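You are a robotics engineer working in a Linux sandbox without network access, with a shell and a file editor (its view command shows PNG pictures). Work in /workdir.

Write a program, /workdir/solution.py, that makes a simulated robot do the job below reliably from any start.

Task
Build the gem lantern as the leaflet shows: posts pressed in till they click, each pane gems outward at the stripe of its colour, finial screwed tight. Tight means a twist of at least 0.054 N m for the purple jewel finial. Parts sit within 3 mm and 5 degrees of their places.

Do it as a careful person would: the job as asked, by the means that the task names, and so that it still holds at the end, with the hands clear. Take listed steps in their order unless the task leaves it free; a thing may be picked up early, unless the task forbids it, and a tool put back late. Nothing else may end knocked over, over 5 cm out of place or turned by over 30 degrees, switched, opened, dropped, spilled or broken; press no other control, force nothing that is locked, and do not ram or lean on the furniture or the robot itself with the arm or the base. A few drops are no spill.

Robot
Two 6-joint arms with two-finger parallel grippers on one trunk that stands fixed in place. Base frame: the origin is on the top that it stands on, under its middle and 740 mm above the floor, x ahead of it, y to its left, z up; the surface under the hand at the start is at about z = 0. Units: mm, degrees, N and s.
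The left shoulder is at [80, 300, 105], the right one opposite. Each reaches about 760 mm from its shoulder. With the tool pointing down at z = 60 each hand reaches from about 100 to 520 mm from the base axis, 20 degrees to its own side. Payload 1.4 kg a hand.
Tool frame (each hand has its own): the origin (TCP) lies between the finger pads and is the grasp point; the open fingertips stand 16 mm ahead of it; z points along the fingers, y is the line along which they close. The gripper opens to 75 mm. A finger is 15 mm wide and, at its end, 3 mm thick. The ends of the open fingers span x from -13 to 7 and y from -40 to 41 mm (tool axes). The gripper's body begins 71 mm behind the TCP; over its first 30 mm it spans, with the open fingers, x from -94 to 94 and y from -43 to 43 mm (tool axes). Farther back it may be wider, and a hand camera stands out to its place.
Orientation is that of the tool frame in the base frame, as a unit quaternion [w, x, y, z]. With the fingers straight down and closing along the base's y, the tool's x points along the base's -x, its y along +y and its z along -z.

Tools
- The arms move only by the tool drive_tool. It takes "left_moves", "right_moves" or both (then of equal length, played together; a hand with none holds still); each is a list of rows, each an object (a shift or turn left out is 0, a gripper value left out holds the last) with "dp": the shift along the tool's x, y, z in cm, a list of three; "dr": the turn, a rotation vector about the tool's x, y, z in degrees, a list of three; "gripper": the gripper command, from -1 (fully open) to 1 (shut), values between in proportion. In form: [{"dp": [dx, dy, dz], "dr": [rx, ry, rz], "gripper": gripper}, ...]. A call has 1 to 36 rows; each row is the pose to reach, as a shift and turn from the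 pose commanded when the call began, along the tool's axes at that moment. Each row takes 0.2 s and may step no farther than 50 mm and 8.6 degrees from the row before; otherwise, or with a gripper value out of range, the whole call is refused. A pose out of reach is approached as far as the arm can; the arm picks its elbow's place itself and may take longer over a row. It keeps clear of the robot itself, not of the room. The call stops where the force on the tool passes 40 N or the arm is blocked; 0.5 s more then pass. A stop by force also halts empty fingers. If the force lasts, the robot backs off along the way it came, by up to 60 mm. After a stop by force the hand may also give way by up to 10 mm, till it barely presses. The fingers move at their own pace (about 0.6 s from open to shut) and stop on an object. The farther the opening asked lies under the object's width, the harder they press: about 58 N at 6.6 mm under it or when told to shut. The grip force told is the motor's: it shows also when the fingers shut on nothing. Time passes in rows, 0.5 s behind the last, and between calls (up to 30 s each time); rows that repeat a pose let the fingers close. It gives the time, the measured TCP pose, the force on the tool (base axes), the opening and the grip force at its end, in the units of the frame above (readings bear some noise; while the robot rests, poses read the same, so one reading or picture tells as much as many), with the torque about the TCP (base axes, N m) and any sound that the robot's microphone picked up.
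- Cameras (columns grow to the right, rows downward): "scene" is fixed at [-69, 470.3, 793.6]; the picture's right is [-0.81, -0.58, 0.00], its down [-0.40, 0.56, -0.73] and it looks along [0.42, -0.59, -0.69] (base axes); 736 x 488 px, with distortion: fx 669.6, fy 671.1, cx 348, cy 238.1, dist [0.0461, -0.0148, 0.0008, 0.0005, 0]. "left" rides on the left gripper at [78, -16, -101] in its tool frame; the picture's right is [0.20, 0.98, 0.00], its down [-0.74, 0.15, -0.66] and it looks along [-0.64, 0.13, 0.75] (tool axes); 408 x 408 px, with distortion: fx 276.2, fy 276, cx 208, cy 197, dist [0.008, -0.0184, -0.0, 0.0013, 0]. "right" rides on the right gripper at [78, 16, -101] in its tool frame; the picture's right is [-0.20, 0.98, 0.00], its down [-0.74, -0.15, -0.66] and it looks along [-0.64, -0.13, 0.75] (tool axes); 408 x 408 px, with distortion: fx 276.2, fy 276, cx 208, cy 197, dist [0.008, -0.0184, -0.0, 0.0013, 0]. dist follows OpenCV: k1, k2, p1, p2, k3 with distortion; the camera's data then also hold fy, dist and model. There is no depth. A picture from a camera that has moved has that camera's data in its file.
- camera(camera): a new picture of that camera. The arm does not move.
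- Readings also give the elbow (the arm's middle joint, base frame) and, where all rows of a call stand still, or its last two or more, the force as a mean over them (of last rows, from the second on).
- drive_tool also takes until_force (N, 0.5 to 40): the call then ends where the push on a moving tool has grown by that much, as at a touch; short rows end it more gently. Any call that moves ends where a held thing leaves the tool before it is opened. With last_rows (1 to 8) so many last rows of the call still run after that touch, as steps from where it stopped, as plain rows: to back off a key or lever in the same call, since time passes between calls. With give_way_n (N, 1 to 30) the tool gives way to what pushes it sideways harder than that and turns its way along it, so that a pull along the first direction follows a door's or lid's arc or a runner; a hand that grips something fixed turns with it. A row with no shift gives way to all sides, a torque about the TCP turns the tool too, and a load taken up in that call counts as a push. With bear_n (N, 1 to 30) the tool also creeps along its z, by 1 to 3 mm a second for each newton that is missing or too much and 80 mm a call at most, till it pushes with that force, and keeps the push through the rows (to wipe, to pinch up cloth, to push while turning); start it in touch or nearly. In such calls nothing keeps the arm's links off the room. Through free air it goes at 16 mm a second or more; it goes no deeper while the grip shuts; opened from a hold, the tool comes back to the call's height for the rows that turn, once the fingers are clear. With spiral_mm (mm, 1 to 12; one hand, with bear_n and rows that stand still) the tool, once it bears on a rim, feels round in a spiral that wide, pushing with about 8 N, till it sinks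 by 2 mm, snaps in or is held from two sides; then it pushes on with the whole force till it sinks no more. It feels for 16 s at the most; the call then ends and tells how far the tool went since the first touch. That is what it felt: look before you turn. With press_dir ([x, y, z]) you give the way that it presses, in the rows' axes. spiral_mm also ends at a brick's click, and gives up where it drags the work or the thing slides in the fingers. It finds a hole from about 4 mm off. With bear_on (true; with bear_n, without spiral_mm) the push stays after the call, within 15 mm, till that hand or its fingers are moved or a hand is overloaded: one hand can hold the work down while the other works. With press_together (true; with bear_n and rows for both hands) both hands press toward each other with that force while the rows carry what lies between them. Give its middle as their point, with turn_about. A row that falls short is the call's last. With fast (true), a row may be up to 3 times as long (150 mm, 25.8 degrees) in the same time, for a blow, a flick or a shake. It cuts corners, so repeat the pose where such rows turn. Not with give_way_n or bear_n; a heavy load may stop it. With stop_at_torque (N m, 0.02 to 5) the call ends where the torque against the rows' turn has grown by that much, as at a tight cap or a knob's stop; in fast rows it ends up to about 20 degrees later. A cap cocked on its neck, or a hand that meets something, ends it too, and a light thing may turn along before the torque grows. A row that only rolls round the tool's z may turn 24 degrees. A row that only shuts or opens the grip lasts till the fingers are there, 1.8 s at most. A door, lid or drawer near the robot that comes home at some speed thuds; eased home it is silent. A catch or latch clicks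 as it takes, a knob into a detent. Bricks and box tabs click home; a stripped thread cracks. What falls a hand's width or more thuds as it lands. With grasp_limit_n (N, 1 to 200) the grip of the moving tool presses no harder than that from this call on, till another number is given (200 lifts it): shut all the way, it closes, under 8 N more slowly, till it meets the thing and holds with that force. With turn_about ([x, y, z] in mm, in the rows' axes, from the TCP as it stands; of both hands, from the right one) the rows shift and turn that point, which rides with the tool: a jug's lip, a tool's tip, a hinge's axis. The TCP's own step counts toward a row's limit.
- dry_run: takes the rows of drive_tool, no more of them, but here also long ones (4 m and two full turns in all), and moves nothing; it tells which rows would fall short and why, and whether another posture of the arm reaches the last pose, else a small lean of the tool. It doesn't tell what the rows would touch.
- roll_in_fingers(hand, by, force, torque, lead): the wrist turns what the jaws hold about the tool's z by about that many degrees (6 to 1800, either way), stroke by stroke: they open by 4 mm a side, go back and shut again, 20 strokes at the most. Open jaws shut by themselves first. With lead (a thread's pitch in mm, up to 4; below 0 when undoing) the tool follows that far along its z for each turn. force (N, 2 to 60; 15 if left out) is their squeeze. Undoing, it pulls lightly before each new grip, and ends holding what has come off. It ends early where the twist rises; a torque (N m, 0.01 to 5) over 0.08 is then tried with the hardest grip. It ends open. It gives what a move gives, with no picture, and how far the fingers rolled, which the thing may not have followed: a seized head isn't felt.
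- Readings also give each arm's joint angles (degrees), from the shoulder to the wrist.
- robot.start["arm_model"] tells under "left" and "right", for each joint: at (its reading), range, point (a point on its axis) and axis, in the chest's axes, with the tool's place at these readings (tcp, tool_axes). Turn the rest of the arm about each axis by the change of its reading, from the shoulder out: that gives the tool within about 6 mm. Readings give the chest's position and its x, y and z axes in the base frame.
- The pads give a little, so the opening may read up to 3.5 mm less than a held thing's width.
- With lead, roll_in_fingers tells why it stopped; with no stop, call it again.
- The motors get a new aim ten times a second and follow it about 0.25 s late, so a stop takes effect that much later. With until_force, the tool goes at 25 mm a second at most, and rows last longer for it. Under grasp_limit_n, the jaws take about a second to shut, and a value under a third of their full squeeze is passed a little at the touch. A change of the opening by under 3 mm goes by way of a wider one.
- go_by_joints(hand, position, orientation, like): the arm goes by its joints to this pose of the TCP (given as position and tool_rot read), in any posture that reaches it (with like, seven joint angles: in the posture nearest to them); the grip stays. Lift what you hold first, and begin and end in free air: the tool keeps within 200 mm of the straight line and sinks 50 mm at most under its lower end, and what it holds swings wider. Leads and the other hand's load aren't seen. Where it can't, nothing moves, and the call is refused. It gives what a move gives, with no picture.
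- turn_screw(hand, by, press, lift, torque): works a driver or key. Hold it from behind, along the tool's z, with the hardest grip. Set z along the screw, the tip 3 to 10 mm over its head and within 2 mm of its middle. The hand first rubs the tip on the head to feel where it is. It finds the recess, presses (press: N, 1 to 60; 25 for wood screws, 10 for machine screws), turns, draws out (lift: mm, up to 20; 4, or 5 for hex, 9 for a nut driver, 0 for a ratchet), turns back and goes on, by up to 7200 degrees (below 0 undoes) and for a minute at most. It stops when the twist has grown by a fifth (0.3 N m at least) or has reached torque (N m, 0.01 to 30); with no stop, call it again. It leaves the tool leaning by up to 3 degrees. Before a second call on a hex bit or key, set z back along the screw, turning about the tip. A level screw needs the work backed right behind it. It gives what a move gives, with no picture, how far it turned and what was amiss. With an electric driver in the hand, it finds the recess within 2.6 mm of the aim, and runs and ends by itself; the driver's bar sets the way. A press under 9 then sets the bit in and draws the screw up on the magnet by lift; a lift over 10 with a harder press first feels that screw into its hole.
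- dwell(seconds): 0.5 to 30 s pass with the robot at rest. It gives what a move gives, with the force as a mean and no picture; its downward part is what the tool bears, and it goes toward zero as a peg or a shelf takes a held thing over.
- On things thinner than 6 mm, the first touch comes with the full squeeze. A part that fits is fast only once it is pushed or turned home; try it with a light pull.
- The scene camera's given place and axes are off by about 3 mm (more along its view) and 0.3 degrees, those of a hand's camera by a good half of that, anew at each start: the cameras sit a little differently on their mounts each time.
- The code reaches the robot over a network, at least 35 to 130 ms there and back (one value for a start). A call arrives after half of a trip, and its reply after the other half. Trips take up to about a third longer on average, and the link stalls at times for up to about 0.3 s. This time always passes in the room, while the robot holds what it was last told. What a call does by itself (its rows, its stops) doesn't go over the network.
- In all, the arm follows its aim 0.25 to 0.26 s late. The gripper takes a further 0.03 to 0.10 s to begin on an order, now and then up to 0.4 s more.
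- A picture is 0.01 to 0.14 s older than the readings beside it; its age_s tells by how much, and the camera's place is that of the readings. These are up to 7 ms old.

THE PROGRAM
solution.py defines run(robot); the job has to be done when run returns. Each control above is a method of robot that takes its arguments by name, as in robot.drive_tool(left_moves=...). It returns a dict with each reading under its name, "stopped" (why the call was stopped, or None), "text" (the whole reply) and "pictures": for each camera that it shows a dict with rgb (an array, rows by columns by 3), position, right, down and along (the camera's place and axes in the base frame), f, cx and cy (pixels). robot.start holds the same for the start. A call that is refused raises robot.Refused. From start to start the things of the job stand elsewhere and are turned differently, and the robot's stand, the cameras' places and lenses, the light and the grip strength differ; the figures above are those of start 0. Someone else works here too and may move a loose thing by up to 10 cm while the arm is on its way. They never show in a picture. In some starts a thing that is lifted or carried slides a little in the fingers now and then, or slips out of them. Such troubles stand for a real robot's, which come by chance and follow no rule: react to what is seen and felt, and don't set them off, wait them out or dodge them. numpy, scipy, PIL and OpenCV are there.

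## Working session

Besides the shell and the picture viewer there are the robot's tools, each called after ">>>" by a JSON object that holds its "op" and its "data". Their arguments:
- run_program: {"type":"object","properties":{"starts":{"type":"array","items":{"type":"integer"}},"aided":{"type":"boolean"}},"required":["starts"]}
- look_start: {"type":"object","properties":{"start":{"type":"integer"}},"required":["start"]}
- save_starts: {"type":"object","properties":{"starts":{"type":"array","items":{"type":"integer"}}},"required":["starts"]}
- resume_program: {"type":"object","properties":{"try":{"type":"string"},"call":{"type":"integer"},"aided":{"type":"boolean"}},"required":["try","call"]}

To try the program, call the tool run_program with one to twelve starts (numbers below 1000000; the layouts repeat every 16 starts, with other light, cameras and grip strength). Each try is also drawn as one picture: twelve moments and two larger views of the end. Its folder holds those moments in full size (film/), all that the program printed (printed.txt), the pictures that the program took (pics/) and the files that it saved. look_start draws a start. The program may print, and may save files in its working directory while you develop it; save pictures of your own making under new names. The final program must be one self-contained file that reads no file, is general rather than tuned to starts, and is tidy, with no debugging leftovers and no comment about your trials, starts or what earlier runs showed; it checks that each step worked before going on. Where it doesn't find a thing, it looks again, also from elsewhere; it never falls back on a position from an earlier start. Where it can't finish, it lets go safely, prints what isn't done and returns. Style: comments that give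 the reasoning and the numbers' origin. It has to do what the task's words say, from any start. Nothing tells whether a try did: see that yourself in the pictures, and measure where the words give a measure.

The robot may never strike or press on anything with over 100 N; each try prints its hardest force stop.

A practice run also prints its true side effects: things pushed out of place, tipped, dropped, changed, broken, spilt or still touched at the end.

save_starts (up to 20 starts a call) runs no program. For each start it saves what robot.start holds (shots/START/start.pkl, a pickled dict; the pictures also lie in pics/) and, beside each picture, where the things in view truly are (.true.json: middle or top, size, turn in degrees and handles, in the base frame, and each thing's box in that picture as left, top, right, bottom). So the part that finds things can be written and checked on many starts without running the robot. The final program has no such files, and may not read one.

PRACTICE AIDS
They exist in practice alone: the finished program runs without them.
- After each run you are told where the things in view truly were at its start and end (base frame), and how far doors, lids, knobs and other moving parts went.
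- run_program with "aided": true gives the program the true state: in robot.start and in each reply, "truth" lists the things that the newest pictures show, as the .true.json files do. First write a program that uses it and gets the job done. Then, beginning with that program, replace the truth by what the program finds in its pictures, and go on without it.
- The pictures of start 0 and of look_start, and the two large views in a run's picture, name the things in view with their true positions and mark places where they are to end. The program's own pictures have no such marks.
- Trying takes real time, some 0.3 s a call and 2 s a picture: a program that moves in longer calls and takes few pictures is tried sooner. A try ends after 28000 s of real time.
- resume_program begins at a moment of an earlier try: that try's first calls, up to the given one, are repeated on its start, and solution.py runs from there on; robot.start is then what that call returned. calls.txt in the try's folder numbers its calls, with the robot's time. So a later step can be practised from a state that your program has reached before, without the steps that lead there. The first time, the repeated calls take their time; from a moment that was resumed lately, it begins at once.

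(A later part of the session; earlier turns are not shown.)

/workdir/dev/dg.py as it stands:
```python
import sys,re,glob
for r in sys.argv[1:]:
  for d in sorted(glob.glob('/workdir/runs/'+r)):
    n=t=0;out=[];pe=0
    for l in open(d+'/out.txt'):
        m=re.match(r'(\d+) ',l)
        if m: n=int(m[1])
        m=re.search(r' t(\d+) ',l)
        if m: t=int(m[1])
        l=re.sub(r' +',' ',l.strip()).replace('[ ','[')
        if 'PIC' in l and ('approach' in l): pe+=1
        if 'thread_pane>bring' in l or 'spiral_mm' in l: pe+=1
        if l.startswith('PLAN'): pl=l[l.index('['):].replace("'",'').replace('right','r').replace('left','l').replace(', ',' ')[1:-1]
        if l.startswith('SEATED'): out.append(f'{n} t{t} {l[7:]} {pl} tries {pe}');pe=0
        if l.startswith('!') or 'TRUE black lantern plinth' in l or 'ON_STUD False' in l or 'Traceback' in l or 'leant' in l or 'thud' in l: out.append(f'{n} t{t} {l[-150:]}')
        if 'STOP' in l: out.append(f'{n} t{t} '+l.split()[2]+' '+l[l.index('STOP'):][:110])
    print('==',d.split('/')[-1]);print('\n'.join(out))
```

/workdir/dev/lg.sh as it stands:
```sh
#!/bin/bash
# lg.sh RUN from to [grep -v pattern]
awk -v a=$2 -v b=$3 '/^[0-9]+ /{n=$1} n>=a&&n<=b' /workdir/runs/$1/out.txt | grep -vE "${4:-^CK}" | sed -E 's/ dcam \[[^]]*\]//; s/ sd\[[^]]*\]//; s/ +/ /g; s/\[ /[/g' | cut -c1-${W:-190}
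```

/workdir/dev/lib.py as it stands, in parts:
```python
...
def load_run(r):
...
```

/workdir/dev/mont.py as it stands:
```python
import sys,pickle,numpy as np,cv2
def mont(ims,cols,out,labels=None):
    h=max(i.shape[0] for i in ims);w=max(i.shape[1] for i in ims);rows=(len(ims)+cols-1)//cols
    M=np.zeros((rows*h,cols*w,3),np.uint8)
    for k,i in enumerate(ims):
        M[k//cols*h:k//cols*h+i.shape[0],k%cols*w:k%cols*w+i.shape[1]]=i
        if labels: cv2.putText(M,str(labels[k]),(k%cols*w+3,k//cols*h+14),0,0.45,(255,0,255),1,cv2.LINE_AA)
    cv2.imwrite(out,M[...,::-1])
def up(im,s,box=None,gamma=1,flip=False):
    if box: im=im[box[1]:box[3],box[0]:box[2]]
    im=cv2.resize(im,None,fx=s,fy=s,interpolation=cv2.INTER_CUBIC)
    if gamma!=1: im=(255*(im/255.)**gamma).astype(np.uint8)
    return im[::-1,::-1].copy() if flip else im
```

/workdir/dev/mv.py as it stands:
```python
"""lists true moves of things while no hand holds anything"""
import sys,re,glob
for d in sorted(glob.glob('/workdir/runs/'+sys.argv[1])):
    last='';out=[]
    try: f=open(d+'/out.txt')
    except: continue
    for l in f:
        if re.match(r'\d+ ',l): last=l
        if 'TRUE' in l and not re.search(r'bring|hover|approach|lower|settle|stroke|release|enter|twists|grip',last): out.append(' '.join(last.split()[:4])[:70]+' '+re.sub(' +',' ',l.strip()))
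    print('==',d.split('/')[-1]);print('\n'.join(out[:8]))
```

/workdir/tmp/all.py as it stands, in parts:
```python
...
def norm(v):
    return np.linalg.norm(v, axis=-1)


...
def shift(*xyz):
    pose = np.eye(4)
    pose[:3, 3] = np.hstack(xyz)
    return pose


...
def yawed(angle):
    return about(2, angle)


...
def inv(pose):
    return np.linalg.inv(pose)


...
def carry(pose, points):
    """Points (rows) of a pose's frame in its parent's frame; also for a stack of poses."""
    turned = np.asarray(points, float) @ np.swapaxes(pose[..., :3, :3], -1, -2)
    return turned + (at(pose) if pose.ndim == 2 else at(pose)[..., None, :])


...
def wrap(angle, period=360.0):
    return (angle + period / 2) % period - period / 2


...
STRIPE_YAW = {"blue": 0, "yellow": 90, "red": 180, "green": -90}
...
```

>>> {"op": "run_program", "data": {"starts": [51,58,54,53,61,48,49,50,52,59], "aided": true}}

```text
start 51: the program ran to its end; ended at 1059 s after 547 calls; force stops 0; side effects: none; picture: runs/024_start51/film.png
truly, at the start (base frame, mm): battery candle middle [198.0, -141.0, 33.0], turned -179.0 degrees; blue gem pane middle [403.0, 205.0, 58.0], turned -90.0 degrees; yellow gem pane middle [403.0, 85.0, 58.0], turned -90.0 degrees; green gem pane middle [403.0, -295.0, 58.0], turned -90.0 degrees; red gem pane middle [403.0, -415.0, 58.0], turned -90.0 degrees; black lantern roof middle [194.0, -317.0, 38.0], turned -13.0 degrees; grooved corner post middle [260.0, 210.0, 70.0], turned -90.0 degrees; grooved corner post middle [260.0, 160.0, 70.0], turned -90.0 degrees; grooved corner post middle [260.0, 110.0, 70.0], turned -90.0 degrees; grooved corner post middle [260.0, 60.0, 70.0], turned -90.0 degrees; purple jewel finial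 middle [259.0, -582.0, 13.0], turned 2.0 degrees; white washing basket middle [415.0, 440.0, 30.0], turned -90.0 degrees; pink t-shirt middle [314.0, 435.0, 36.0], its own corners (two of the hem, then the upper outer ends) [[307.0, 499.0, 5.0], [294.0, 467.0, 6.0], [333.0, 357.0, 5.0], [282.0, 513.0, 6.0]], the middle of its top edge [346.0, 494.0, 37.0], 20% lying open; yellow t-shirt middle [558.0, 435.0, 36.0], its own corners (two of the hem, then the upper outer ends) [[551.0, 499.0, 5.0], [538.0, 467.0, 6.0], [577.0, 357.0, 5.0], [526.0, 513.0, 6.0]], the middle of its top edge [590.0, 494.0, 37.0], 20% lying open; black lantern plinth middle [310.0, -105.0, 21.0], turned -90.0 degrees; lantern project board middle [345.0, -105.0, 16.0], turned -90.0 degrees
truly, at the end (base frame, mm): battery candle middle [309.0, -105.0, 54.0], turned -34.0 degrees; blue gem pane middle [356.0, -106.0, 82.0], turned 90.0 degrees; yellow gem pane middle [310.0, -60.0, 82.0], turned 179.0 degrees; red gem pane middle [263.0, -105.0, 82.0], turned -91.0 degrees; black lantern roof middle [309.0, -106.0, 156.0], turned -91.0 degrees; grooved corner post middle [265.0, -60.0, 77.0], turned 180.0 degrees; grooved corner post middle [355.0, -61.0, 77.0], turned -90.0 degrees; grooved corner post middle [264.0, -150.0, 77.0], turned 178.0 degrees; grooved corner post middle [354.0, -151.0, 77.0], turned -1.0 degrees; purple jewel finial middle [309.0, -106.0, 195.0], turned -12.0 degrees; pink t-shirt middle [314.0, 435.0, 36.0], its own corners (two of the hem, then the upper outer ends) [[307.0, 499.0, 5.0], [294.0, 467.0, 6.0], [333.0, 357.0, 5.0], [282.0, 513.0, 6.0]], the middle of its top edge [346.0, 494.0, 37.0], 20% lying open; white washing basket middle [415.0, 440.0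, 30.0], turned -90.0 degrees; black lantern plinth middle [309.0, -106.0, 21.0], turned -91.0 degrees
546 The finial bears a twist of 0.16 N m
547 Done: the lantern is built
calls 547 real 1128 cpu 47

start 58: the program ran to its end; ended at 1005 s after 496 calls; force stops 0; side effects: none; picture: runs/024_start58/film.png
truly, at the start (base frame, mm): battery candle middle [438.0, -303.0, 38.0], turned 157.0 degrees; blue gem pane middle [403.0, 105.0, 58.0], turned -90.0 degrees; yellow gem pane middle [403.0, -15.0, 58.0], turned -90.0 degrees; green gem pane middle [403.0, -395.0, 58.0], turned -90.0 degrees; red gem pane middle [403.0, -515.0, 58.0], turned -90.0 degrees; black lantern roof middle [198.0, -379.0, 38.0], turned -163.0 degrees; grooved corner post middle [260.0, 110.0, 70.0], turned -90.0 degrees; grooved corner post middle [260.0, 60.0, 70.0], turned -90.0 degrees; grooved corner post middle [260.0, 10.0, 70.0], turned -90.0 degrees; grooved corner post middle [260.0, -40.0, 70.0], turned -90.0 degrees; white washing basket middle [415.0, 340.0, 30.0], turned -90.0 degrees; pink t-shirt middle [314.0, 335.0, 36.0], its own corners (two of the hem, then the upper outer ends) [[307.0, 399.0, 5.0], [294.0, 367.0, 6.0], [333.0, 257.0, 5.0], [282.0, 413.0, 6.0]], the middle of its top edge [346.0, 394.0, 37.0], 20% lying open; black lantern plinth middle [310.0, -205.0, 21.0], turned -90.0 degrees; lantern project board middle [345.0, -205.0, 16.0], turned -90.0 degrees; yellow t-shirt middle [558.0, 335.0, 36.0], its own corners (two of the hem, then the upper outer ends) [[551.0, 399.0, 5.0], [538.0, 367.0, 6.0], [577.0, 257.0, 5.0], [526.0, 413.0, 6.0]], the middle of its top edge [590.0, 394.0, 37.0], 20% lying open; gem lantern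 leaflet middle [605.0, -310.0, 133.0], turned -92.0 degrees
truly, at the end (base frame, mm): blue gem pane middle [355.0, -205.0, 82.0], turned 89.0 degrees; yellow gem pane middle [310.0, -159.0, 82.0], turned 179.0 degrees; red gem pane middle [263.0, -203.0, 82.0], turned -91.0 degrees; black lantern roof middle [309.0, -204.0, 156.0], turned 179.0 degrees; grooved corner post middle [265.0, -159.0, 77.0], turned 179.0 degrees; grooved corner post middle [355.0, -160.0, 77.0], turned 179.0 degrees; grooved corner post middle [264.0, -249.0, 77.0], turned 179.0 degrees; purple jewel finial middle [309.0, -204.0, 195.0], turned -69.0 degrees; pink t-shirt middle [314.0, 335.0, 36.0], its own corners (two of the hem, then the upper outer ends) [[307.0, 399.0, 5.0], [294.0, 367.0, 6.0], [333.0, 257.0, 5.0], [282.0, 413.0, 6.0]], the middle of its top edge [346.0, 394.0, 37.0], 20% lying open; white washing basket middle [415.0, 340.0, 30.0], turned -90.0 degrees; black lantern plinth middle [309.0, -204.0, 21.0], turned -91.0 degrees; lantern project board middle [345.0, -205.0, 16.0], turned -90.0 degrees; yellow t-shirt middle [558.0, 335.0, 36.0], its own corners (two of the hem, then the upper outer ends) [[551.0, 399.0, 5.0], [538.0, 367.0, 6.0], [577.0, 257.0, 5.0], [526.0, 413.0, 6.0]], the middle of its top edge [590.0, 394.0, 37.0], 20% lying open
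495 The finial bears a twist of 0.19 N m
496 Done: the lantern is built
calls 496 real 1101 cpu 41

start 54: the program ran to its end; ended at 871 s after 444 calls; force stops 0; side effects: none; picture: runs/024_start54/film.png
truly, at the start (base frame, mm): battery candle middle [406.0, -172.0, 38.0], turned 97.0 degrees; blue gem pane middle [353.0, 455.0, 58.0], turned -90.0 degrees; yellow gem pane middle [353.0, 335.0, 58.0], turned -90.0 degrees; green gem pane middle [353.0, -45.0, 58.0], turned -90.0 degrees; red gem pane middle [353.0, -165.0, 58.0], turned -90.0 degrees; black lantern roof middle [243.0, -51.0, 40.0], turned -107.0 degrees; grooved corner post middle [210.0, 460.0, 70.0], turned -90.0 degrees; grooved corner post middle [210.0, 410.0, 70.0], turned -90.0 degrees; grooved corner post middle [210.0, 360.0, 70.0], turned -90.0 degrees; grooved corner post middle [210.0, 310.0, 70.0], turned -90.0 degrees; purple jewel finial middle [243.0, -247.0, 25.0], turned -46.0 degrees; pink t-shirt middle [264.0, 685.0, 36.0], its own corners (two of the hem, then the upper outer ends) [[257.0, 749.0, 5.0], [244.0, 717.0, 6.0], [283.0, 607.0, 5.0], [232.0, 763.0, 6.0]], the middle of its top edge [296.0, 744.0, 37.0], 20% lying open; white washing basket middle [365.0, 690.0, 30.0], turned -90.0 degrees; yellow t-shirt middle [508.0, 685.0, 36.0], its own corners (two of the hem, then the upper outer ends) [[501.0, 749.0, 5.0], [488.0, 717.0, 6.0], [527.0, 607.0, 5.0], [476.0, 763.0, 6.0]], the middle of its top edge [540.0, 744.0, 37.0], 20% lying open; black lantern plinth middle [260.0, 145.0, 21.0], turned -90.0 degrees; lantern project board middle [295.0, 145.0, 16.0], turned -90.0 degrees
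truly, at the end (base frame, mm): black lantern roof middle [260.0, 146.0, 156.0], turned -91.0 degrees; grooved corner post middle [216.0, 192.0, 77.0], turned 180.0 degrees; grooved corner post middle [215.0, 102.0, 77.0], turned 179.0 degrees; purple jewel finial middle [260.0, 146.0, 195.0], turned 22.0 degrees; black lantern plinth middle [260.0, 146.0, 21.0], turned -91.0 degrees; lantern project board middle [295.0, 145.0, 16.0], turned -90.0 degrees; pink t-shirt middle [264.0, 685.0, 36.0], its own corners (two of the hem, then the upper outer ends) [[257.0, 749.0, 5.0], [244.0, 717.0, 6.0], [283.0, 607.0, 5.0], [232.0, 763.0, 6.0]], the middle of its top edge [296.0, 744.0, 37.0], 20% lying open
443 The finial bears a twist of 0.17 N m
444 Done: the lantern is built
calls 444 real 933 cpu 29

start 53: the program ran to its end; ended at 889 s after 437 calls; force stops 0; side effects: none; picture: runs/024_start53/film.png
truly, at the start (base frame, mm): battery candle middle [300.0, -109.0, 38.0], turned 178.0 degrees; blue gem pane middle [403.0, 355.0, 58.0], turned -90.0 degrees; yellow gem pane middle [403.0, 235.0, 58.0], turned -90.0 degrees; green gem pane middle [403.0, -145.0, 58.0], turned -90.0 degrees; red gem pane middle [403.0, -265.0, 58.0], turned -90.0 degrees; black lantern roof middle [277.0, -227.0, 40.0], turned 93.0 degrees; grooved corner post middle [260.0, 360.0, 70.0], turned -90.0 degrees; grooved corner post middle [260.0, 310.0, 70.0], turned -90.0 degrees; grooved corner post middle [260.0, 260.0, 70.0], turned -90.0 degrees; grooved corner post middle [260.0, 210.0, 70.0], turned -90.0 degrees; purple jewel finial middle [314.0, -338.0, 25.0], turned -116.0 degrees; lantern project board middle [345.0, 45.0, 16.0],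 turned -90.0 degrees; black lantern plinth middle [310.0, 45.0, 21.0], turned -90.0 degrees; white washing basket middle [415.0, 590.0, 30.0], turned -90.0 degrees; pink t-shirt middle [314.0, 585.0, 36.0], its own corners (two of the hem, then the upper outer ends) [[307.0, 649.0, 5.0], [294.0, 617.0, 6.0], [333.0, 507.0, 5.0], [282.0, 663.0, 6.0]], the middle of its top edge [346.0, 644.0, 37.0], 20% lying open; gem lantern leaflet middle [614.0, 45.0, 133.0], turned -86.0 degrees
truly, at the end (base frame, mm): green gem pane middle [310.0, -1.0, 82.0], turned 0.0 degrees; red gem pane middle [264.0, 45.0, 82.0], turned -91.0 degrees; black lantern roof middle [309.0, 45.0, 156.0], turned -1.0 degrees; grooved corner post middle [264.0, 89.0, 77.0], turned 180.0 degrees; grooved corner post middle [264.0, -1.0, 77.0], turned 179.0 degrees; grooved corner post middle [354.0, -1.0, 77.0], turned -91.0 degrees; purple jewel finial middle [309.0, 45.0, 195.0], turned -82.0 degrees; pink t-shirt middle [314.0, 585.0, 36.0], its own corners (two of the hem, then the upper outer ends) [[307.0, 649.0, 5.0], [294.0, 617.0, 6.0], [333.0, 507.0, 5.0], [282.0, 663.0, 6.0]], the middle of its top edge [346.0, 644.0, 37.0], 20% lying open; white washing basket middle [415.0, 590.0, 30.0], turned -90.0 degrees
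436 The finial bears a twist of 0.15 N m
437 Done: the lantern is built
calls 437 real 958 cpu 29

start 61: the program ran to its end; ended at 945 s after 469 calls; force stops 0; side effects: none; picture: runs/024_start61/film.png
truly, at the start (base frame, mm): battery candle middle [234.0, -187.0, 38.0], turned 142.0 degrees; blue gem pane middle [403.0, 255.0, 58.0], turned -90.0 degrees; yellow gem pane middle [403.0, 135.0, 58.0], turned -90.0 degrees; green gem pane middle [403.0, -245.0, 58.0], turned -90.0 degrees; red gem pane middle [403.0, -365.0, 58.0], turned -90.0 degrees; black lantern roof middle [239.0, -346.0, 40.0], turned 17.0 degrees; grooved corner post middle [260.0, 260.0, 70.0], turned -90.0 degrees; grooved corner post middle [260.0, 210.0, 70.0], turned -90.0 degrees; grooved corner post middle [260.0, 160.0, 70.0], turned -90.0 degrees; grooved corner post middle [260.0, 110.0, 70.0], turned -90.0 degrees; purple jewel finial middle [303.0, -501.0, 16.0], turned 171.0 degrees; white washing basket middle [415.0, 490.0, 30.0], turned -90.0 degrees; pink t-shirt middle [314.0, 485.0, 36.0], its own corners (two of the hem, then the upper outer ends) [[307.0, 549.0, 5.0], [294.0, 517.0, 6.0], [333.0, 407.0, 5.0], [282.0, 563.0, 6.0]], the middle of its top edge [346.0, 544.0, 37.0], 20% lying open; yellow t-shirt middle [558.0, 485.0, 36.0], its own corners (two of the hem, then the upper outer ends) [[551.0, 549.0, 5.0], [538.0, 517.0, 6.0], [577.0, 407.0, 5.0], [526.0, 563.0, 6.0]], the middle of its top edge [590.0, 544.0, 37.0], 20% lying open; black lantern plinth middle [310.0, -55.0, 21.0], turned -90.0 degrees; lantern project board middle [345.0, -55.0, 16.0], turned -90.0 degrees
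truly, at the end (base frame, mm): blue gem pane middle [356.0, -55.0, 82.0], turned 90.0 degrees; yellow gem pane middle [309.0, -10.0, 82.0], turned 180.0 degrees; green gem pane middle [311.0, -101.0, 82.0], turned 0.0 degrees; red gem pane middle [264.0, -56.0, 82.0], turned -90.0 degrees; black lantern roof middle [310.0, -56.0, 156.0], turned 180.0 degrees; grooved corner post middle [265.0, -11.0, 77.0], turned 179.0 degrees; grooved corner post middle [355.0, -10.0, 77.0], turned -89.0 degrees; grooved corner post middle [265.0, -101.0, 77.0], turned 179.0 degrees; grooved corner post middle [355.0, -100.0, 77.0], turned 0.0 degrees; purple jewel finial middle [310.0, -56.0, 195.0], turned -81.0 degrees; pink t-shirt middle [314.0, 485.0, 36.0], its own corners (two of the hem, then the upper outer ends) [[307.0, 549.0, 5.0], [294.0, 517.0, 6.0], [333.0, 407.0, 5.0], [282.0, 563.0, 6.0]], the middle of its top edge [346.0, 544.0, 37.0], 20% lying open; white washing basket middle [415.0, 490.0, 30.0], turned -90.0 degrees; black lantern plinth middle [310.0, -56.0, 21.0], turned -90.0 degrees
468 The finial bears a twist of 0.20 N m
469 Done: the lantern is built
calls 469 real 997 cpu 39

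start 48: the program ran to its end; ended at 918 s after 445 calls; force stops 0; side effects: none; picture: runs/024_start48/film.png
truly, at the start (base frame, mm): battery candle middle [415.0, -174.0, 38.0], turned 106.0 degrees; blue gem pane middle [403.0, 105.0, 58.0], turned -90.0 degrees; yellow gem pane middle [403.0, -15.0, 58.0], turned -90.0 degrees; green gem pane middle [403.0, -395.0, 58.0], turned -90.0 degrees; red gem pane middle [403.0, -515.0, 58.0], turned -90.0 degrees; black lantern roof middle [219.0, -448.0, 40.0], turned -41.0 degrees; grooved corner post middle [260.0, 110.0, 70.0], turned -90.0 degrees; grooved corner post middle [260.0, 60.0, 70.0], turned -90.0 degrees; grooved corner post middle [260.0, 10.0, 70.0], turned -90.0 degrees; grooved corner post middle [260.0, -40.0, 70.0], turned -90.0 degrees; purple jewel finial middle [236.0, -593.0, 25.0], turned 171.0 degrees; white washing basket middle [415.0, 340.0, 30.0], turned -90.0 degrees; pink t-shirt middle [314.0, 335.0, 36.0], its own corners (two of the hem, then the upper outer ends) [[307.0, 399.0, 5.0], [294.0, 367.0, 6.0], [333.0, 257.0, 5.0], [282.0, 413.0, 6.0]], the middle of its top edge [346.0, 394.0, 37.0], 20% lying open; black lantern plinth middle [310.0, -205.0, 21.0], turned -90.0 degrees; lantern project board middle [345.0, -205.0, 16.0], turned -90.0 degrees; yellow t-shirt middle [558.0, 335.0, 36.0], its own corners (two of the hem, then the upper outer ends) [[551.0, 399.0, 5.0], [538.0, 367.0, 6.0], [577.0, 257.0, 5.0], [526.0, 413.0, 6.0]], the middle of its top edge [590.0, 394.0, 37.0], 20% lying open
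truly, at the end (base frame, mm): blue gem pane middle [356.0, -205.0, 82.0], turned 90.0 degrees; red gem pane middle [264.0, -205.0, 82.0], turned -90.0 degrees; black lantern roof middle [310.0, -205.0, 156.0], turned -1.0 degrees; grooved corner post middle [265.0, -160.0, 77.0], turned 0.0 degrees; grooved corner post middle [265.0, -250.0, 77.0], turned 180.0 degrees; purple jewel finial middle [310.0, -205.0, 195.0], turned -111.0 degrees; pink t-shirt middle [314.0, 335.0, 36.0], its own corners (two of the hem, then the upper outer ends) [[307.0, 399.0, 5.0], [294.0, 367.0, 6.0], [333.0, 257.0, 5.0], [282.0, 413.0, 6.0]], the middle of its top edge [346.0, 394.0, 37.0], 20% lying open; black lantern plinth middle [310.0, -205.0, 21.0], turned -90.0 degrees; white washing basket middle [415.0, 340.0, 30.0], turned -90.0 degrees; lantern project board middle [345.0, -205.0, 16.0], turned -90.0 degrees; yellow t-shirt middle [558.0, 335.0, 36.0], its own corners (two of the hem, then the upper outer ends) [[551.0, 399.0, 5.0], [538.0, 367.0, 6.0], [577.0, 257.0, 5.0], [526.0, 413.0, 6.0]], the middle of its top edge [590.0, 394.0, 37.0], 20% lying open
444 The finial bears a twist of 0.19 N m
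445 Done: the lantern is built
calls 445 real 970 cpu 33

start 49: the program ran to its end; ended at 893 s after 457 calls; force stops 0; side effects: none; picture: runs/024_start49/film.png
truly, at the start (base frame, mm): battery candle middle [426.0, -183.0, 38.0], turned 34.0 degrees; blue gem pane middle [403.0, 105.0, 58.0], turned -90.0 degrees; yellow gem pane middle [403.0, -15.0, 58.0], turned -90.0 degrees; green gem pane middle [403.0, -395.0, 58.0], turned -90.0 degrees; red gem pane middle [403.0, -515.0, 58.0], turned -90.0 degrees; black lantern roof middle [164.0, -487.0, 37.0], turned -64.0 degrees; grooved corner post middle [260.0, 110.0, 70.0], turned -90.0 degrees; grooved corner post middle [260.0, 60.0, 70.0], turned -90.0 degrees; grooved corner post middle [260.0, 10.0, 70.0], turned -90.0 degrees; grooved corner post middle [260.0, -40.0, 70.0], turned -90.0 degrees; purple jewel finial middle [307.0, -572.0, 25.0], turned 126.0 degrees; white washing basket middle [415.0, 340.0, 30.0], turned -90.0 degrees; pink t-shirt middle [314.0, 335.0, 36.0], its own corners (two of the hem, then the upper outer ends) [[307.0, 399.0, 5.0], [294.0, 367.0, 6.0], [333.0, 257.0, 5.0], [282.0, 413.0, 6.0]], the middle of its top edge [346.0, 394.0, 37.0], 20% lying open; black lantern plinth middle [310.0, -205.0, 21.0], turned -90.0 degrees; lantern project board middle [345.0, -205.0, 16.0], turned -90.0 degrees; yellow t-shirt middle [558.0, 335.0, 36.0], its own corners (two of the hem, then the upper outer ends) [[551.0, 399.0, 5.0], [538.0, 367.0, 6.0], [577.0, 257.0, 5.0], [526.0, 413.0, 6.0]], the middle of its top edge [590.0, 394.0, 37.0], 20% lying open
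truly, at the end (base frame, mm): blue gem pane middle [356.0, -206.0, 82.0], turned 90.0 degrees; red gem pane middle [264.0, -206.0, 82.0], turned -90.0 degrees; black lantern roof middle [310.0, -205.0, 156.0], turned 89.0 degrees; grooved corner post middle [265.0, -160.0, 77.0], turned -179.0 degrees; grooved corner post middle [265.0, -250.0, 77.0], turned -180.0 degrees; purple jewel finial middle [310.0, -205.0, 195.0], turned 141.0 degrees; pink t-shirt middle [314.0, 335.0, 36.0], its own corners (two of the hem, then the upper outer ends) [[307.0, 399.0, 5.0], [294.0, 367.0, 6.0], [333.0, 257.0, 5.0], [282.0, 413.0, 6.0]], the middle of its top edge [346.0, 394.0, 37.0], 20% lying open; black lantern plinth middle [310.0, -205.0, 21.0], turned -90.0 degrees; white washing basket middle [415.0, 340.0, 30.0], turned -90.0 degrees; lantern project board middle [345.0, -205.0, 16.0], turned -90.0 degrees
456 The finial bears a twist of 0.21 N m
457 Done: the lantern is built
calls 457 real 969 cpu 32

start 50: the program ran to its end; ended at 912 s after 463 calls; force stops 0; side effects: none; picture: runs/024_start50/film.png
truly, at the start (base frame, mm): battery candle middle [421.0, -270.0, 38.0], turned 31.0 degrees; blue gem pane middle [403.0, 105.0, 58.0], turned -90.0 degrees; yellow gem pane middle [403.0, -15.0, 58.0], turned -90.0 degrees; green gem pane middle [403.0, -395.0, 58.0], turned -90.0 degrees; red gem pane middle [403.0, -515.0, 58.0], turned -90.0 degrees; black lantern roof middle [302.0, -390.0, 40.0], turned -81.0 degrees; grooved corner post middle [260.0, 110.0, 70.0], turned -90.0 degrees; grooved corner post middle [260.0, 60.0, 70.0], turned -90.0 degrees; grooved corner post middle [260.0, 10.0, 70.0], turned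 -90.0 degrees; grooved corner post middle [260.0, -40.0, 70.0], turned -90.0 degrees; purple jewel finial middle [301.0, -552.0, 25.0], turned -172.0 degrees; white washing basket middle [415.0, 340.0, 30.0], turned -90.0 degrees; pink t-shirt middle [314.0, 335.0, 36.0], its own corners (two of the hem, then the upper outer ends) [[307.0, 399.0, 5.0], [294.0, 367.0, 6.0], [333.0, 257.0, 5.0], [282.0, 413.0, 6.0]], the middle of its top edge [346.0, 394.0, 37.0], 20% lying open; yellow t-shirt middle [558.0, 335.0, 36.0], its own corners (two of the hem, then the upper outer ends) [[551.0, 399.0, 5.0], [538.0, 367.0, 6.0], [577.0, 257.0, 5.0], [526.0, 413.0, 6.0]], the middle of its top edge [590.0, 394.0, 37.0], 20% lying open; black lantern plinth middle [310.0, -205.0, 21.0], turned -90.0 degrees; lantern project board middle [345.0, -205.0, 16.0], turned -90.0 degrees
truly, at the end (base frame, mm): blue gem pane middle [356.0, -206.0, 82.0], turned 90.0 degrees; black lantern roof middle [310.0, -206.0, 156.0], turned -91.0 degrees; grooved corner post middle [265.0, -161.0, 77.0], turned -1.0 degrees; grooved corner post middle [265.0, -251.0, 77.0], turned -179.0 degrees; purple jewel finial middle [310.0, -206.0, 195.0], turned 174.0 degrees; pink t-shirt middle [314.0, 335.0, 36.0], its own corners (two of the hem, then the upper outer ends) [[307.0, 399.0, 5.0], [294.0, 367.0, 6.0], [333.0, 257.0, 5.0], [282.0, 413.0, 6.0]], the middle of its top edge [346.0, 394.0, 37.0], 20% lying open; black lantern plinth middle [310.0, -206.0, 21.0], turned -90.0 degrees; white washing basket middle [415.0, 340.0, 30.0], turned -90.0 degrees; lantern project board middle [345.0, -205.0, 16.0], turned -90.0 degrees
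462 The finial bears a twist of 0.16 N m
463 Done: the lantern is built
calls 463 real 993 cpu 31

start 52: the program ran to its end; ended at 846 s after 432 calls; force stops 0; side effects: none; picture: runs/024_start52/film.png
truly, at the start (base frame, mm): battery candle middle [334.0, -20.0, 38.0], turned -102.0 degrees; blue gem pane middle [403.0, 405.0, 58.0], turned -90.0 degrees; yellow gem pane middle [403.0, 285.0, 58.0], turned -90.0 degrees; green gem pane middle [403.0, -95.0, 58.0], turned -90.0 degrees; red gem pane middle [403.0, -215.0, 58.0], turned -90.0 degrees; black lantern roof middle [285.0, -150.0, 40.0], turned -90.0 degrees; grooved corner post middle [260.0, 410.0, 70.0], turned -90.0 degrees; grooved corner post middle [260.0, 360.0, 70.0], turned -90.0 degrees; grooved corner post middle [260.0, 310.0, 70.0], turned -90.0 degrees; grooved corner post middle [260.0, 260.0, 70.0], turned -90.0 degrees; purple jewel finial middle [230.0, -269.0, 25.0], turned 161.0 degrees; pink t-shirt middle [314.0, 635.0, 36.0], its own corners (two of the hem, then the upper outer ends) [[307.0, 699.0, 5.0], [294.0, 667.0, 6.0], [333.0, 557.0, 5.0], [282.0, 713.0, 6.0]], the middle of its top edge [346.0, 694.0, 37.0], 20% lying open; white washing basket middle [415.0, 640.0, 30.0], turned -90.0 degrees; yellow t-shirt middle [558.0, 635.0, 36.0], its own corners (two of the hem, then the upper outer ends) [[551.0, 699.0, 5.0], [538.0, 667.0, 6.0], [577.0, 557.0, 5.0], [526.0, 713.0, 6.0]], the middle of its top edge [590.0, 694.0, 37.0], 20% lying open; black lantern plinth middle [310.0, 95.0, 21.0], turned -90.0 degrees; lantern project board middle [345.0, 95.0, 16.0], turned -90.0 degrees
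truly, at the end (base frame, mm): red gem pane middle [265.0, 97.0, 82.0], turned -91.0 degrees; black lantern roof middle [311.0, 96.0, 156.0], turned -1.0 degrees; grooved corner post middle [266.0, 141.0, 77.0], turned -90.0 degrees; grooved corner post middle [265.0, 51.0, 77.0], turned 180.0 degrees; purple jewel finial middle [311.0, 96.0, 195.0], turned -158.0 degrees; pink t-shirt middle [314.0, 635.0, 36.0], its own corners (two of the hem, then the upper outer ends) [[307.0, 699.0, 5.0], [294.0, 667.0, 6.0], [333.0, 557.0, 5.0], [282.0, 713.0, 6.0]], the middle of its top edge [346.0, 694.0, 37.0], 20% lying open; black lantern plinth middle [311.0, 96.0, 21.0], turned -91.0 degrees; lantern project board middle [345.0, 95.0, 16.0], turned -90.0 degrees; white washing basket middle [415.0, 640.0, 30.0], turned -90.0 degrees
431 The finial bears a twist of 0.15 N m
432 Done: the lantern is built
calls 432 real 924 cpu 28

start 59: the program ran to its end; ended at 1144 s after 576 calls; force stops 0; side effects: none; picture: runs/024_start59/film.png
truly, at the start (base frame, mm): battery candle middle [169.0, -528.0, 19.0], turned 93.0 degrees; blue gem pane middle [403.0, 105.0, 58.0], turned -90.0 degrees; yellow gem pane middle [403.0, -15.0, 58.0], turned -90.0 degrees; green gem pane middle [403.0, -395.0, 58.0], turned -90.0 degrees; red gem pane middle [403.0, -515.0, 58.0], turned -90.0 degrees; black lantern roof middle [499.0, -504.0, 38.0], turned 162.0 degrees; grooved corner post middle [260.0, 110.0, 70.0], turned -90.0 degrees; grooved corner post middle [260.0, 60.0, 70.0], turned -90.0 degrees; grooved corner post middle [260.0, 10.0, 70.0], turned -90.0 degrees; grooved corner post middle [260.0, -40.0, 70.0], turned -90.0 degrees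; purple jewel finial middle [293.0, -595.0, 25.0], turned -132.0 degrees; white washing basket middle [415.0, 340.0, 30.0], turned -90.0 degrees; pink t-shirt middle [314.0, 335.0, 36.0], its own corners (two of the hem, then the upper outer ends) [[307.0, 399.0, 5.0], [294.0, 367.0, 6.0], [333.0, 257.0, 5.0], [282.0, 413.0, 6.0]], the middle of its top edge [346.0, 394.0, 37.0], 20% lying open; black lantern plinth middle [310.0, -205.0, 21.0], turned -90.0 degrees; lantern project board middle [345.0, -205.0, 16.0], turned -90.0 degrees; yellow t-shirt middle [558.0, 335.0, 36.0], its own corners (two of the hem, then the upper outer ends) [[551.0, 399.0, 5.0], [538.0, 367.0, 6.0], [577.0, 257.0, 5.0], [526.0, 413.0, 6.0]], the middle of its top edge [590.0, 394.0, 37.0], 20% lying open
truly, at the end (base frame, mm): blue gem pane middle [356.0, -205.0, 82.0], turned 90.0 degrees; yellow gem pane middle [310.0, -159.0, 82.0], turned 179.0 degrees; red gem pane middle [264.0, -204.0, 82.0], turned -90.0 degrees; black lantern roof middle [310.0, -206.0, 156.0], turned 179.0 degrees; grooved corner post middle [265.0, -160.0, 77.0], turned 0.0 degrees; grooved corner post middle [355.0, -160.0, 77.0], turned 0.0 degrees; grooved corner post middle [265.0, -250.0, 77.0], turned -180.0 degrees; purple jewel finial middle [310.0, -206.0, 195.0], turned -7.0 degrees; pink t-shirt middle [314.0, 335.0, 36.0], its own corners (two of the hem, then the upper outer ends) [[307.0, 399.0, 5.0], [294.0, 367.0, 6.0], [333.0, 257.0, 5.0], [282.0, 413.0, 6.0]], the middle of its top edge [346.0, 394.0, 37.0], 20% lying open; black lantern plinth middle [310.0, -205.0, 21.0], turned -90.0 degrees; white washing basket middle [415.0, 340.0, 30.0], turned -90.0 degrees; lantern project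 board middle [345.0, -205.0, 16.0], turned -90.0 degrees; yellow t-shirt middle [558.0, 335.0, 36.0], its own corners (two of the hem, then the upper outer ends) [[551.0, 399.0, 5.0], [538.0, 367.0, 6.0], [577.0, 257.0, 5.0], [526.0, 413.0, 6.0]], the middle of its top edge [590.0, 394.0, 37.0], 20% lying open
575 The finial bears a twist of 0.20 N m
576 Done: the lantern is built
calls 576 real 1160 cpu 58
```

```bash
cd /workdir/dev && cat > ck.py <<'E'
"""true seat errors (relative to the plinth as it stood in the same picture), from the last truth record of each part"""
from lib import *
import re
for d in sorted(glob.glob('/workdir/runs/'+sys.argv[1])):
    R=load_run(d.split('/')[-1]);last={};pl=None
    for p in R['pics']:
        T=[t for t in p['truth'] or [] if isinstance(t,dict) and 'centre' in t]
        pl=next((t for t in T if 'plinth' in t['name']),pl)
        for t in T:
            P=shift(pl['centre'][:2],0)@yawed(pl['yaw']+90);c=carry(inv(P),t['centre']);n=t['name']
            if 'post' in n:
                if norm(c[:2])>80: continue
                n='post%d%d'%(c[0]>0,c[1]>0)
            last[n]=(c,t['yaw']-pl['yaw']-90,t.get('tilt',0))
    o=[]
    for n,(c,y,tl) in last.items():
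        if 'post' in n: g=[np.sign(c[0])*45,np.sign(c[1])*45,77];dy=wrap(y,90)
        elif 'pane' in n: a=STRIPE_YAW[n.split()[0]];g=carry(yawed(a),[45.8,0,82]);dy=wrap(y-a-90)
        elif 'candle' in n: g=[0,0,53.5];dy=0
        elif 'roof' in n: g=[0,0,156];dy=wrap(y,90)
        elif 'finial' in n: g=[0,0,195];dy=0
        else: continue
        o.append((round(float(norm(c-g)),1),abs(dy),tl,n))
    print(d[-11:],len(o),'worst shift',max(o)[::3],'yaw',max(x[1] for x in o),'tilt',max(x[2] for x in o))
E
python ck.py '024*'; python mv.py '024*' | cut -c1-150; python dg.py '024*' | grep -E "==|tries ([4-9]|[1-9][0-9])|False|STOP|thud|TRUE" | cut -c1-170
```

```text
== 024_start48

== 024_start49

== 024_start50

== 024_start51

== 024_start52

== 024_start53

== 024_start54

== 024_start58

== 024_start59
27 R check_loose_parts>find>examine>close_ups>look_at>travel>follow 17 TRUE black lantern roof [ 239. -328. 31.] 173.0 0
== 024_start61

== 024_start48
191 t356 yellow pane True [-5.4 0.5 1. ] r[3.6 -0.5 -0.7] (r 1.5 15) tries 4
270 t510 seat_pane>slide_pane>bring STOP stopped in row 16 (right hand): the force on the tool changed by as much as was asked; the commanded pose
== 024_start49
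200 t350 yellow pane True [1.1 -0.1 0.8] r[-0.1 0.3 -0.4] (r 1.5 15) tries 4
390 t717 stroke STOP stopped in row 16 (right hand): the torque grew by the amount asked; the commanded pose is now the measur
== 024_start50
194 t345 yellow pane True [0.8 -0. 0.6] r[-0.1 0.3 -0.3] (r 1.4 15) tries 4
386 t708 stroke STOP stopped in row 15 (right hand): the torque grew by the amount asked; the commanded pose is now the measur
393 t732 stroke STOP stopped in row 15 (right hand): the torque grew by the amount asked; the commanded pose is now the measur
413 t799 stroke STOP stopped in row 16 (right hand): the torque grew by the amount asked; the commanded pose is now the measur
423 t832 stroke STOP stopped in row 14 (right hand): the torque grew by the amount asked; the commanded pose is now the measur
== 024_start51
175 t308 seat_post>enter STOP stopped in row 3 (left hand): it sank and bears again, or is held from two sides; the commanded pose is n
235 t424 blue pane True [0.1 0.2 1.1] r[0.5 0.2 -0. ] (r 1.7 25) tries 5
508 t1012 stroke STOP stopped in row 16 (right hand): the torque grew by the amount asked; the commanded pose is now the measur
== 024_start52
201 t337 yellow pane True [0.5 -0.2 0.8] r[0.2 -0.2 0.3] (l 1.0 20) tries 4
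== 024_start53
98 t189 seat_post>enter STOP stopped in row 3 (left hand): it sank and bears again, or is held from two sides; the commanded pose is n
150 t274 seat_post>enter STOP stopped in row 3 (left hand): it sank and bears again, or is held from two sides; the commanded pose is n
207 t366 yellow pane True [0.1 -0. 0.4] r[0.6 -0. 0.1] (l 1.3 20) tries 6
== 024_start54
196 t340 yellow pane True [0.4 -0.1 0.8] r[0.3 -0.1 0.1] (l 1.2 20) tries 4
364 t658 stroke STOP stopped in row 14 (left hand): the torque grew by the amount asked; the commanded pose is now the measure
377 t701 stroke STOP stopped in row 12 (left hand): the torque grew by the amount asked; the commanded pose is now the measure
417 t837 stroke STOP stopped in row 14 (left hand): the torque grew by the amount asked; the commanded pose is now the measure
== 024_start58
199 t366 yellow pane True [0.8 -0.3 1. ] r[0.2 -0. 0.3] (r 1.6 20) tries 4
289 t541 seat_pane>slide_pane>bring STOP stopped in row 16 (right hand): the force on the tool changed by as much as was asked; the commanded pose
290 t544 seat_pane>slide_pane>bring STOP stopped in row 16 (right hand): the force on the tool changed by as much as was asked; the commanded pose
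== 024_start59
225 t478 seat_post>enter STOP stopped in row 3 (right hand): it sank and bears again, or is held from two sides; the commanded pose is 
257 t537 yellow pane True [-7.1 1.1 1.3] r[4.7 -0.7 -0.5] (r 1.4 15) tries 5
488 t1043 stroke STOP stopped in row 12 (right hand): the torque grew by the amount asked; the commanded pose is now the measur
545 t1108 stroke STOP stopped in row 4 (right hand): the torque grew by the amount asked; the commanded pose is now the measure
== 024_start61
98 t199 seat_post>enter STOP stopped in row 3 (right hand): it sank and bears again, or is held from two sides; the commanded pose is 
227 t413 yellow pane True [0.9 -0. 0.8] r[0. 0.5 -0.1] (r 1.4 20) tries 5
248 t458 seat_pane>slide_pane>bring STOP stopped in row 10 (left hand): the force on the tool changed by as much as was asked; the commanded pose Traceback (most recent call last):
  File "/workdir/dev/ck.py", line 14, in <module>
    last[n]=(c,t['yaw']-pl['yaw']-90,t.get('tilt',0))
               ~^^^^^^^
KeyError: 'yaw'
```

```bash
cd /workdir/dev && sed -i "s/and 'centre' in t\]/and 'centre' in t and 'yaw' in t]/" ck.py && python ck.py '024*'; W=170 ./lg.sh 024_start59 24 36 'board|plinth'
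```

```text
024_start48 11 worst shift (1.1, 'battery candle') yaw 1.0 tilt 1
024_start49 11 worst shift (1.5, 'battery candle') yaw 1.0 tilt 1
024_start50 11 worst shift (1.5, 'battery candle') yaw 2.0 tilt 1
024_start51 11 worst shift (1.4, 'blue gem pane') yaw 1.0 tilt 1
024_start52 11 worst shift (1.2, 'yellow gem pane') yaw 1.0 tilt 0
24 PIC scene check_loose_parts>look
25 L check_loose_parts>find>sightings>sweep>park>travel>follow 18 t53 [220. 392.4 323.4] F [0.2 -0.3 1.3] tz 0.00 w 74.8 g0 
26 PIC scene check_loose_parts>find>sightings>sweep
 fits roof [182.2 -291. 25. ] [(51.8, 0.84, 5), (50.7, 0.86, 5), (50.3, 0.92, 5)]
 fits roof [-234.8 -528. 25. ] [(8.6, 0.68, 2), (8.4, 0.62, 1), (-2.6, 0.36, 3)]
27 R check_loose_parts>find>examine>close_ups>look_at>travel>follow 17 t57 [486.4 -474.8 135.5] F [-2.5 0.7 -1.1] tz 0.00 w 75.0 g0 
 TRUE black lantern roof [239. -328. 31.] 173.0 0
28 PIC right check_loose_parts>find>examine>close_ups>look_at>look
 fits roof [187.5 -298.8 24.9] [(-22.6, 0.29, 4), (-31.7, 0.25, 1), (-35.2, 0.25, 3)]
 fits roof [221.2 -312. 25. ] [(109.5, 0.9, 1), (107.1, 0.9, 1), (83.7, 0.89, 1)]
29 R check_loose_parts>find>examine>close_ups>look_at>travel>follow 19 t64 [466.9 -517.4 129.8] F [2.4 -1.1 0.9] tz 0.00 w 75.0 g0 
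30 PIC right check_loose_parts>find>examine>close_ups>look_at>look
 roof 0.91 [239.6 -329.2 1.1] r[0.3 0.1 -7.3] 
EXAMINED roof True [186.2 -298.8 7.9] r[4.7 -0.2 72.6] [239.6 -329.2 1.1] r[0.3 0.1 -7.3]
31 R check_loose_parts>find>sightings>sweep>park>travel>follow 17 t69 [221.8 -395. 324. ] F [0.3 -0.1 1.1] tz 0.00 w 75.0 g0 
32 PIC scene check_loose_parts>find>sightings>sweep
 fits candle [-120.8 -258. 25. ] [(4.2, 0.75, 90), (4.0, 0.88, 90), (3.0, 0.65, 90)]
 fits candle [302.2 249. 25. ] [(2.5, 0.6, 90), (-0.3, 0.57, 91), (-0.3, 0.51, 94)]
 fits candle [-288.8 -555. 25. ] [(-2.8, 0.41, 90), (-4.1, 0.44, 4), (-4.8, 0.24, 91)]
 fits candle [239.2 -135. 25. ] [(1.2, 0.59, 91), (-0.2, 0.54, 89), (-2.0, 0.38, 91)]
 fits candle [-300.8 -459. 25. ] [(-4.8, 0.26, 90), (-5.2, 0.31, 90), (-5.8, 0.08, 90)]
 fits candle [308.2 -555. 25. ] [(-2.6, 0.26, 89), (-3.2, 0.24, 90), (-4.0, 0.3, 89)]
33 R check_loose_parts>find>sightings>sweep>park>travel>follow 15 t74 [215.3 -193. 322.1] F [0.2 -0.2 0.3] tz 0.01 w 75.0 g0 
34 L check_loose_parts>find>sightings>sweep>park>travel>follow 15 t77 [217.1 192.2 322. ] F [-0.2 0.2 -0.4] tz -0.01 w 74.8 g0 
35 PIC scene check_loose_parts>find>sightings>sweep
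 fits candle [308.2 252. 25. ] [(2.3, 0.49, 92), (0.4, 0.49, 93), (0.0, 0.43, 90)]
 fits candle [236.2 -135. 25. ] [(-0.3, 0.52, 91), (-1.4, 0.65, 95), (-2.9, 0.37, 92)]
 fits candle [236.2 138. 25. ] [(8.6, 0.92, 94), (3.9, 0.64, 86), (3.8, 0.61, 90)]
 fits candle [-120.8 -351. 25. ] [(0.5, 0.58, 1), (0.0, 0, 2), (0.0, 0, 18)]
 fits candle [236.2 3. 25. ] [(0.8, 0.59, 90), (-2.4, 0.48, 90), (-2.6, 0.5, 94)]
 fits candle [-186.8 3. 25. ] [(-9.3, 0.0, 91), (-10.1, 0.0, 89), (-10.3, 0.0, 90)]
36 R check_loose_parts>find>sightings>sweep>park>travel>follow 21 t83 [108.3 -482.8 323.5] F [-0. 0.2 -0.9] tz 0.02 w 75.0 g0 Traceback (most recent call last):
  File "/workdir/dev/ck.py", line 10, in <module>
    P=shift(pl['centre'][:2],0)@yawed(pl['yaw']+90);c=carry(inv(P),t['centre']);n=t['name']
            ~~^^^^^^^^^^
TypeError: 'NoneType' object is not subscriptable
```

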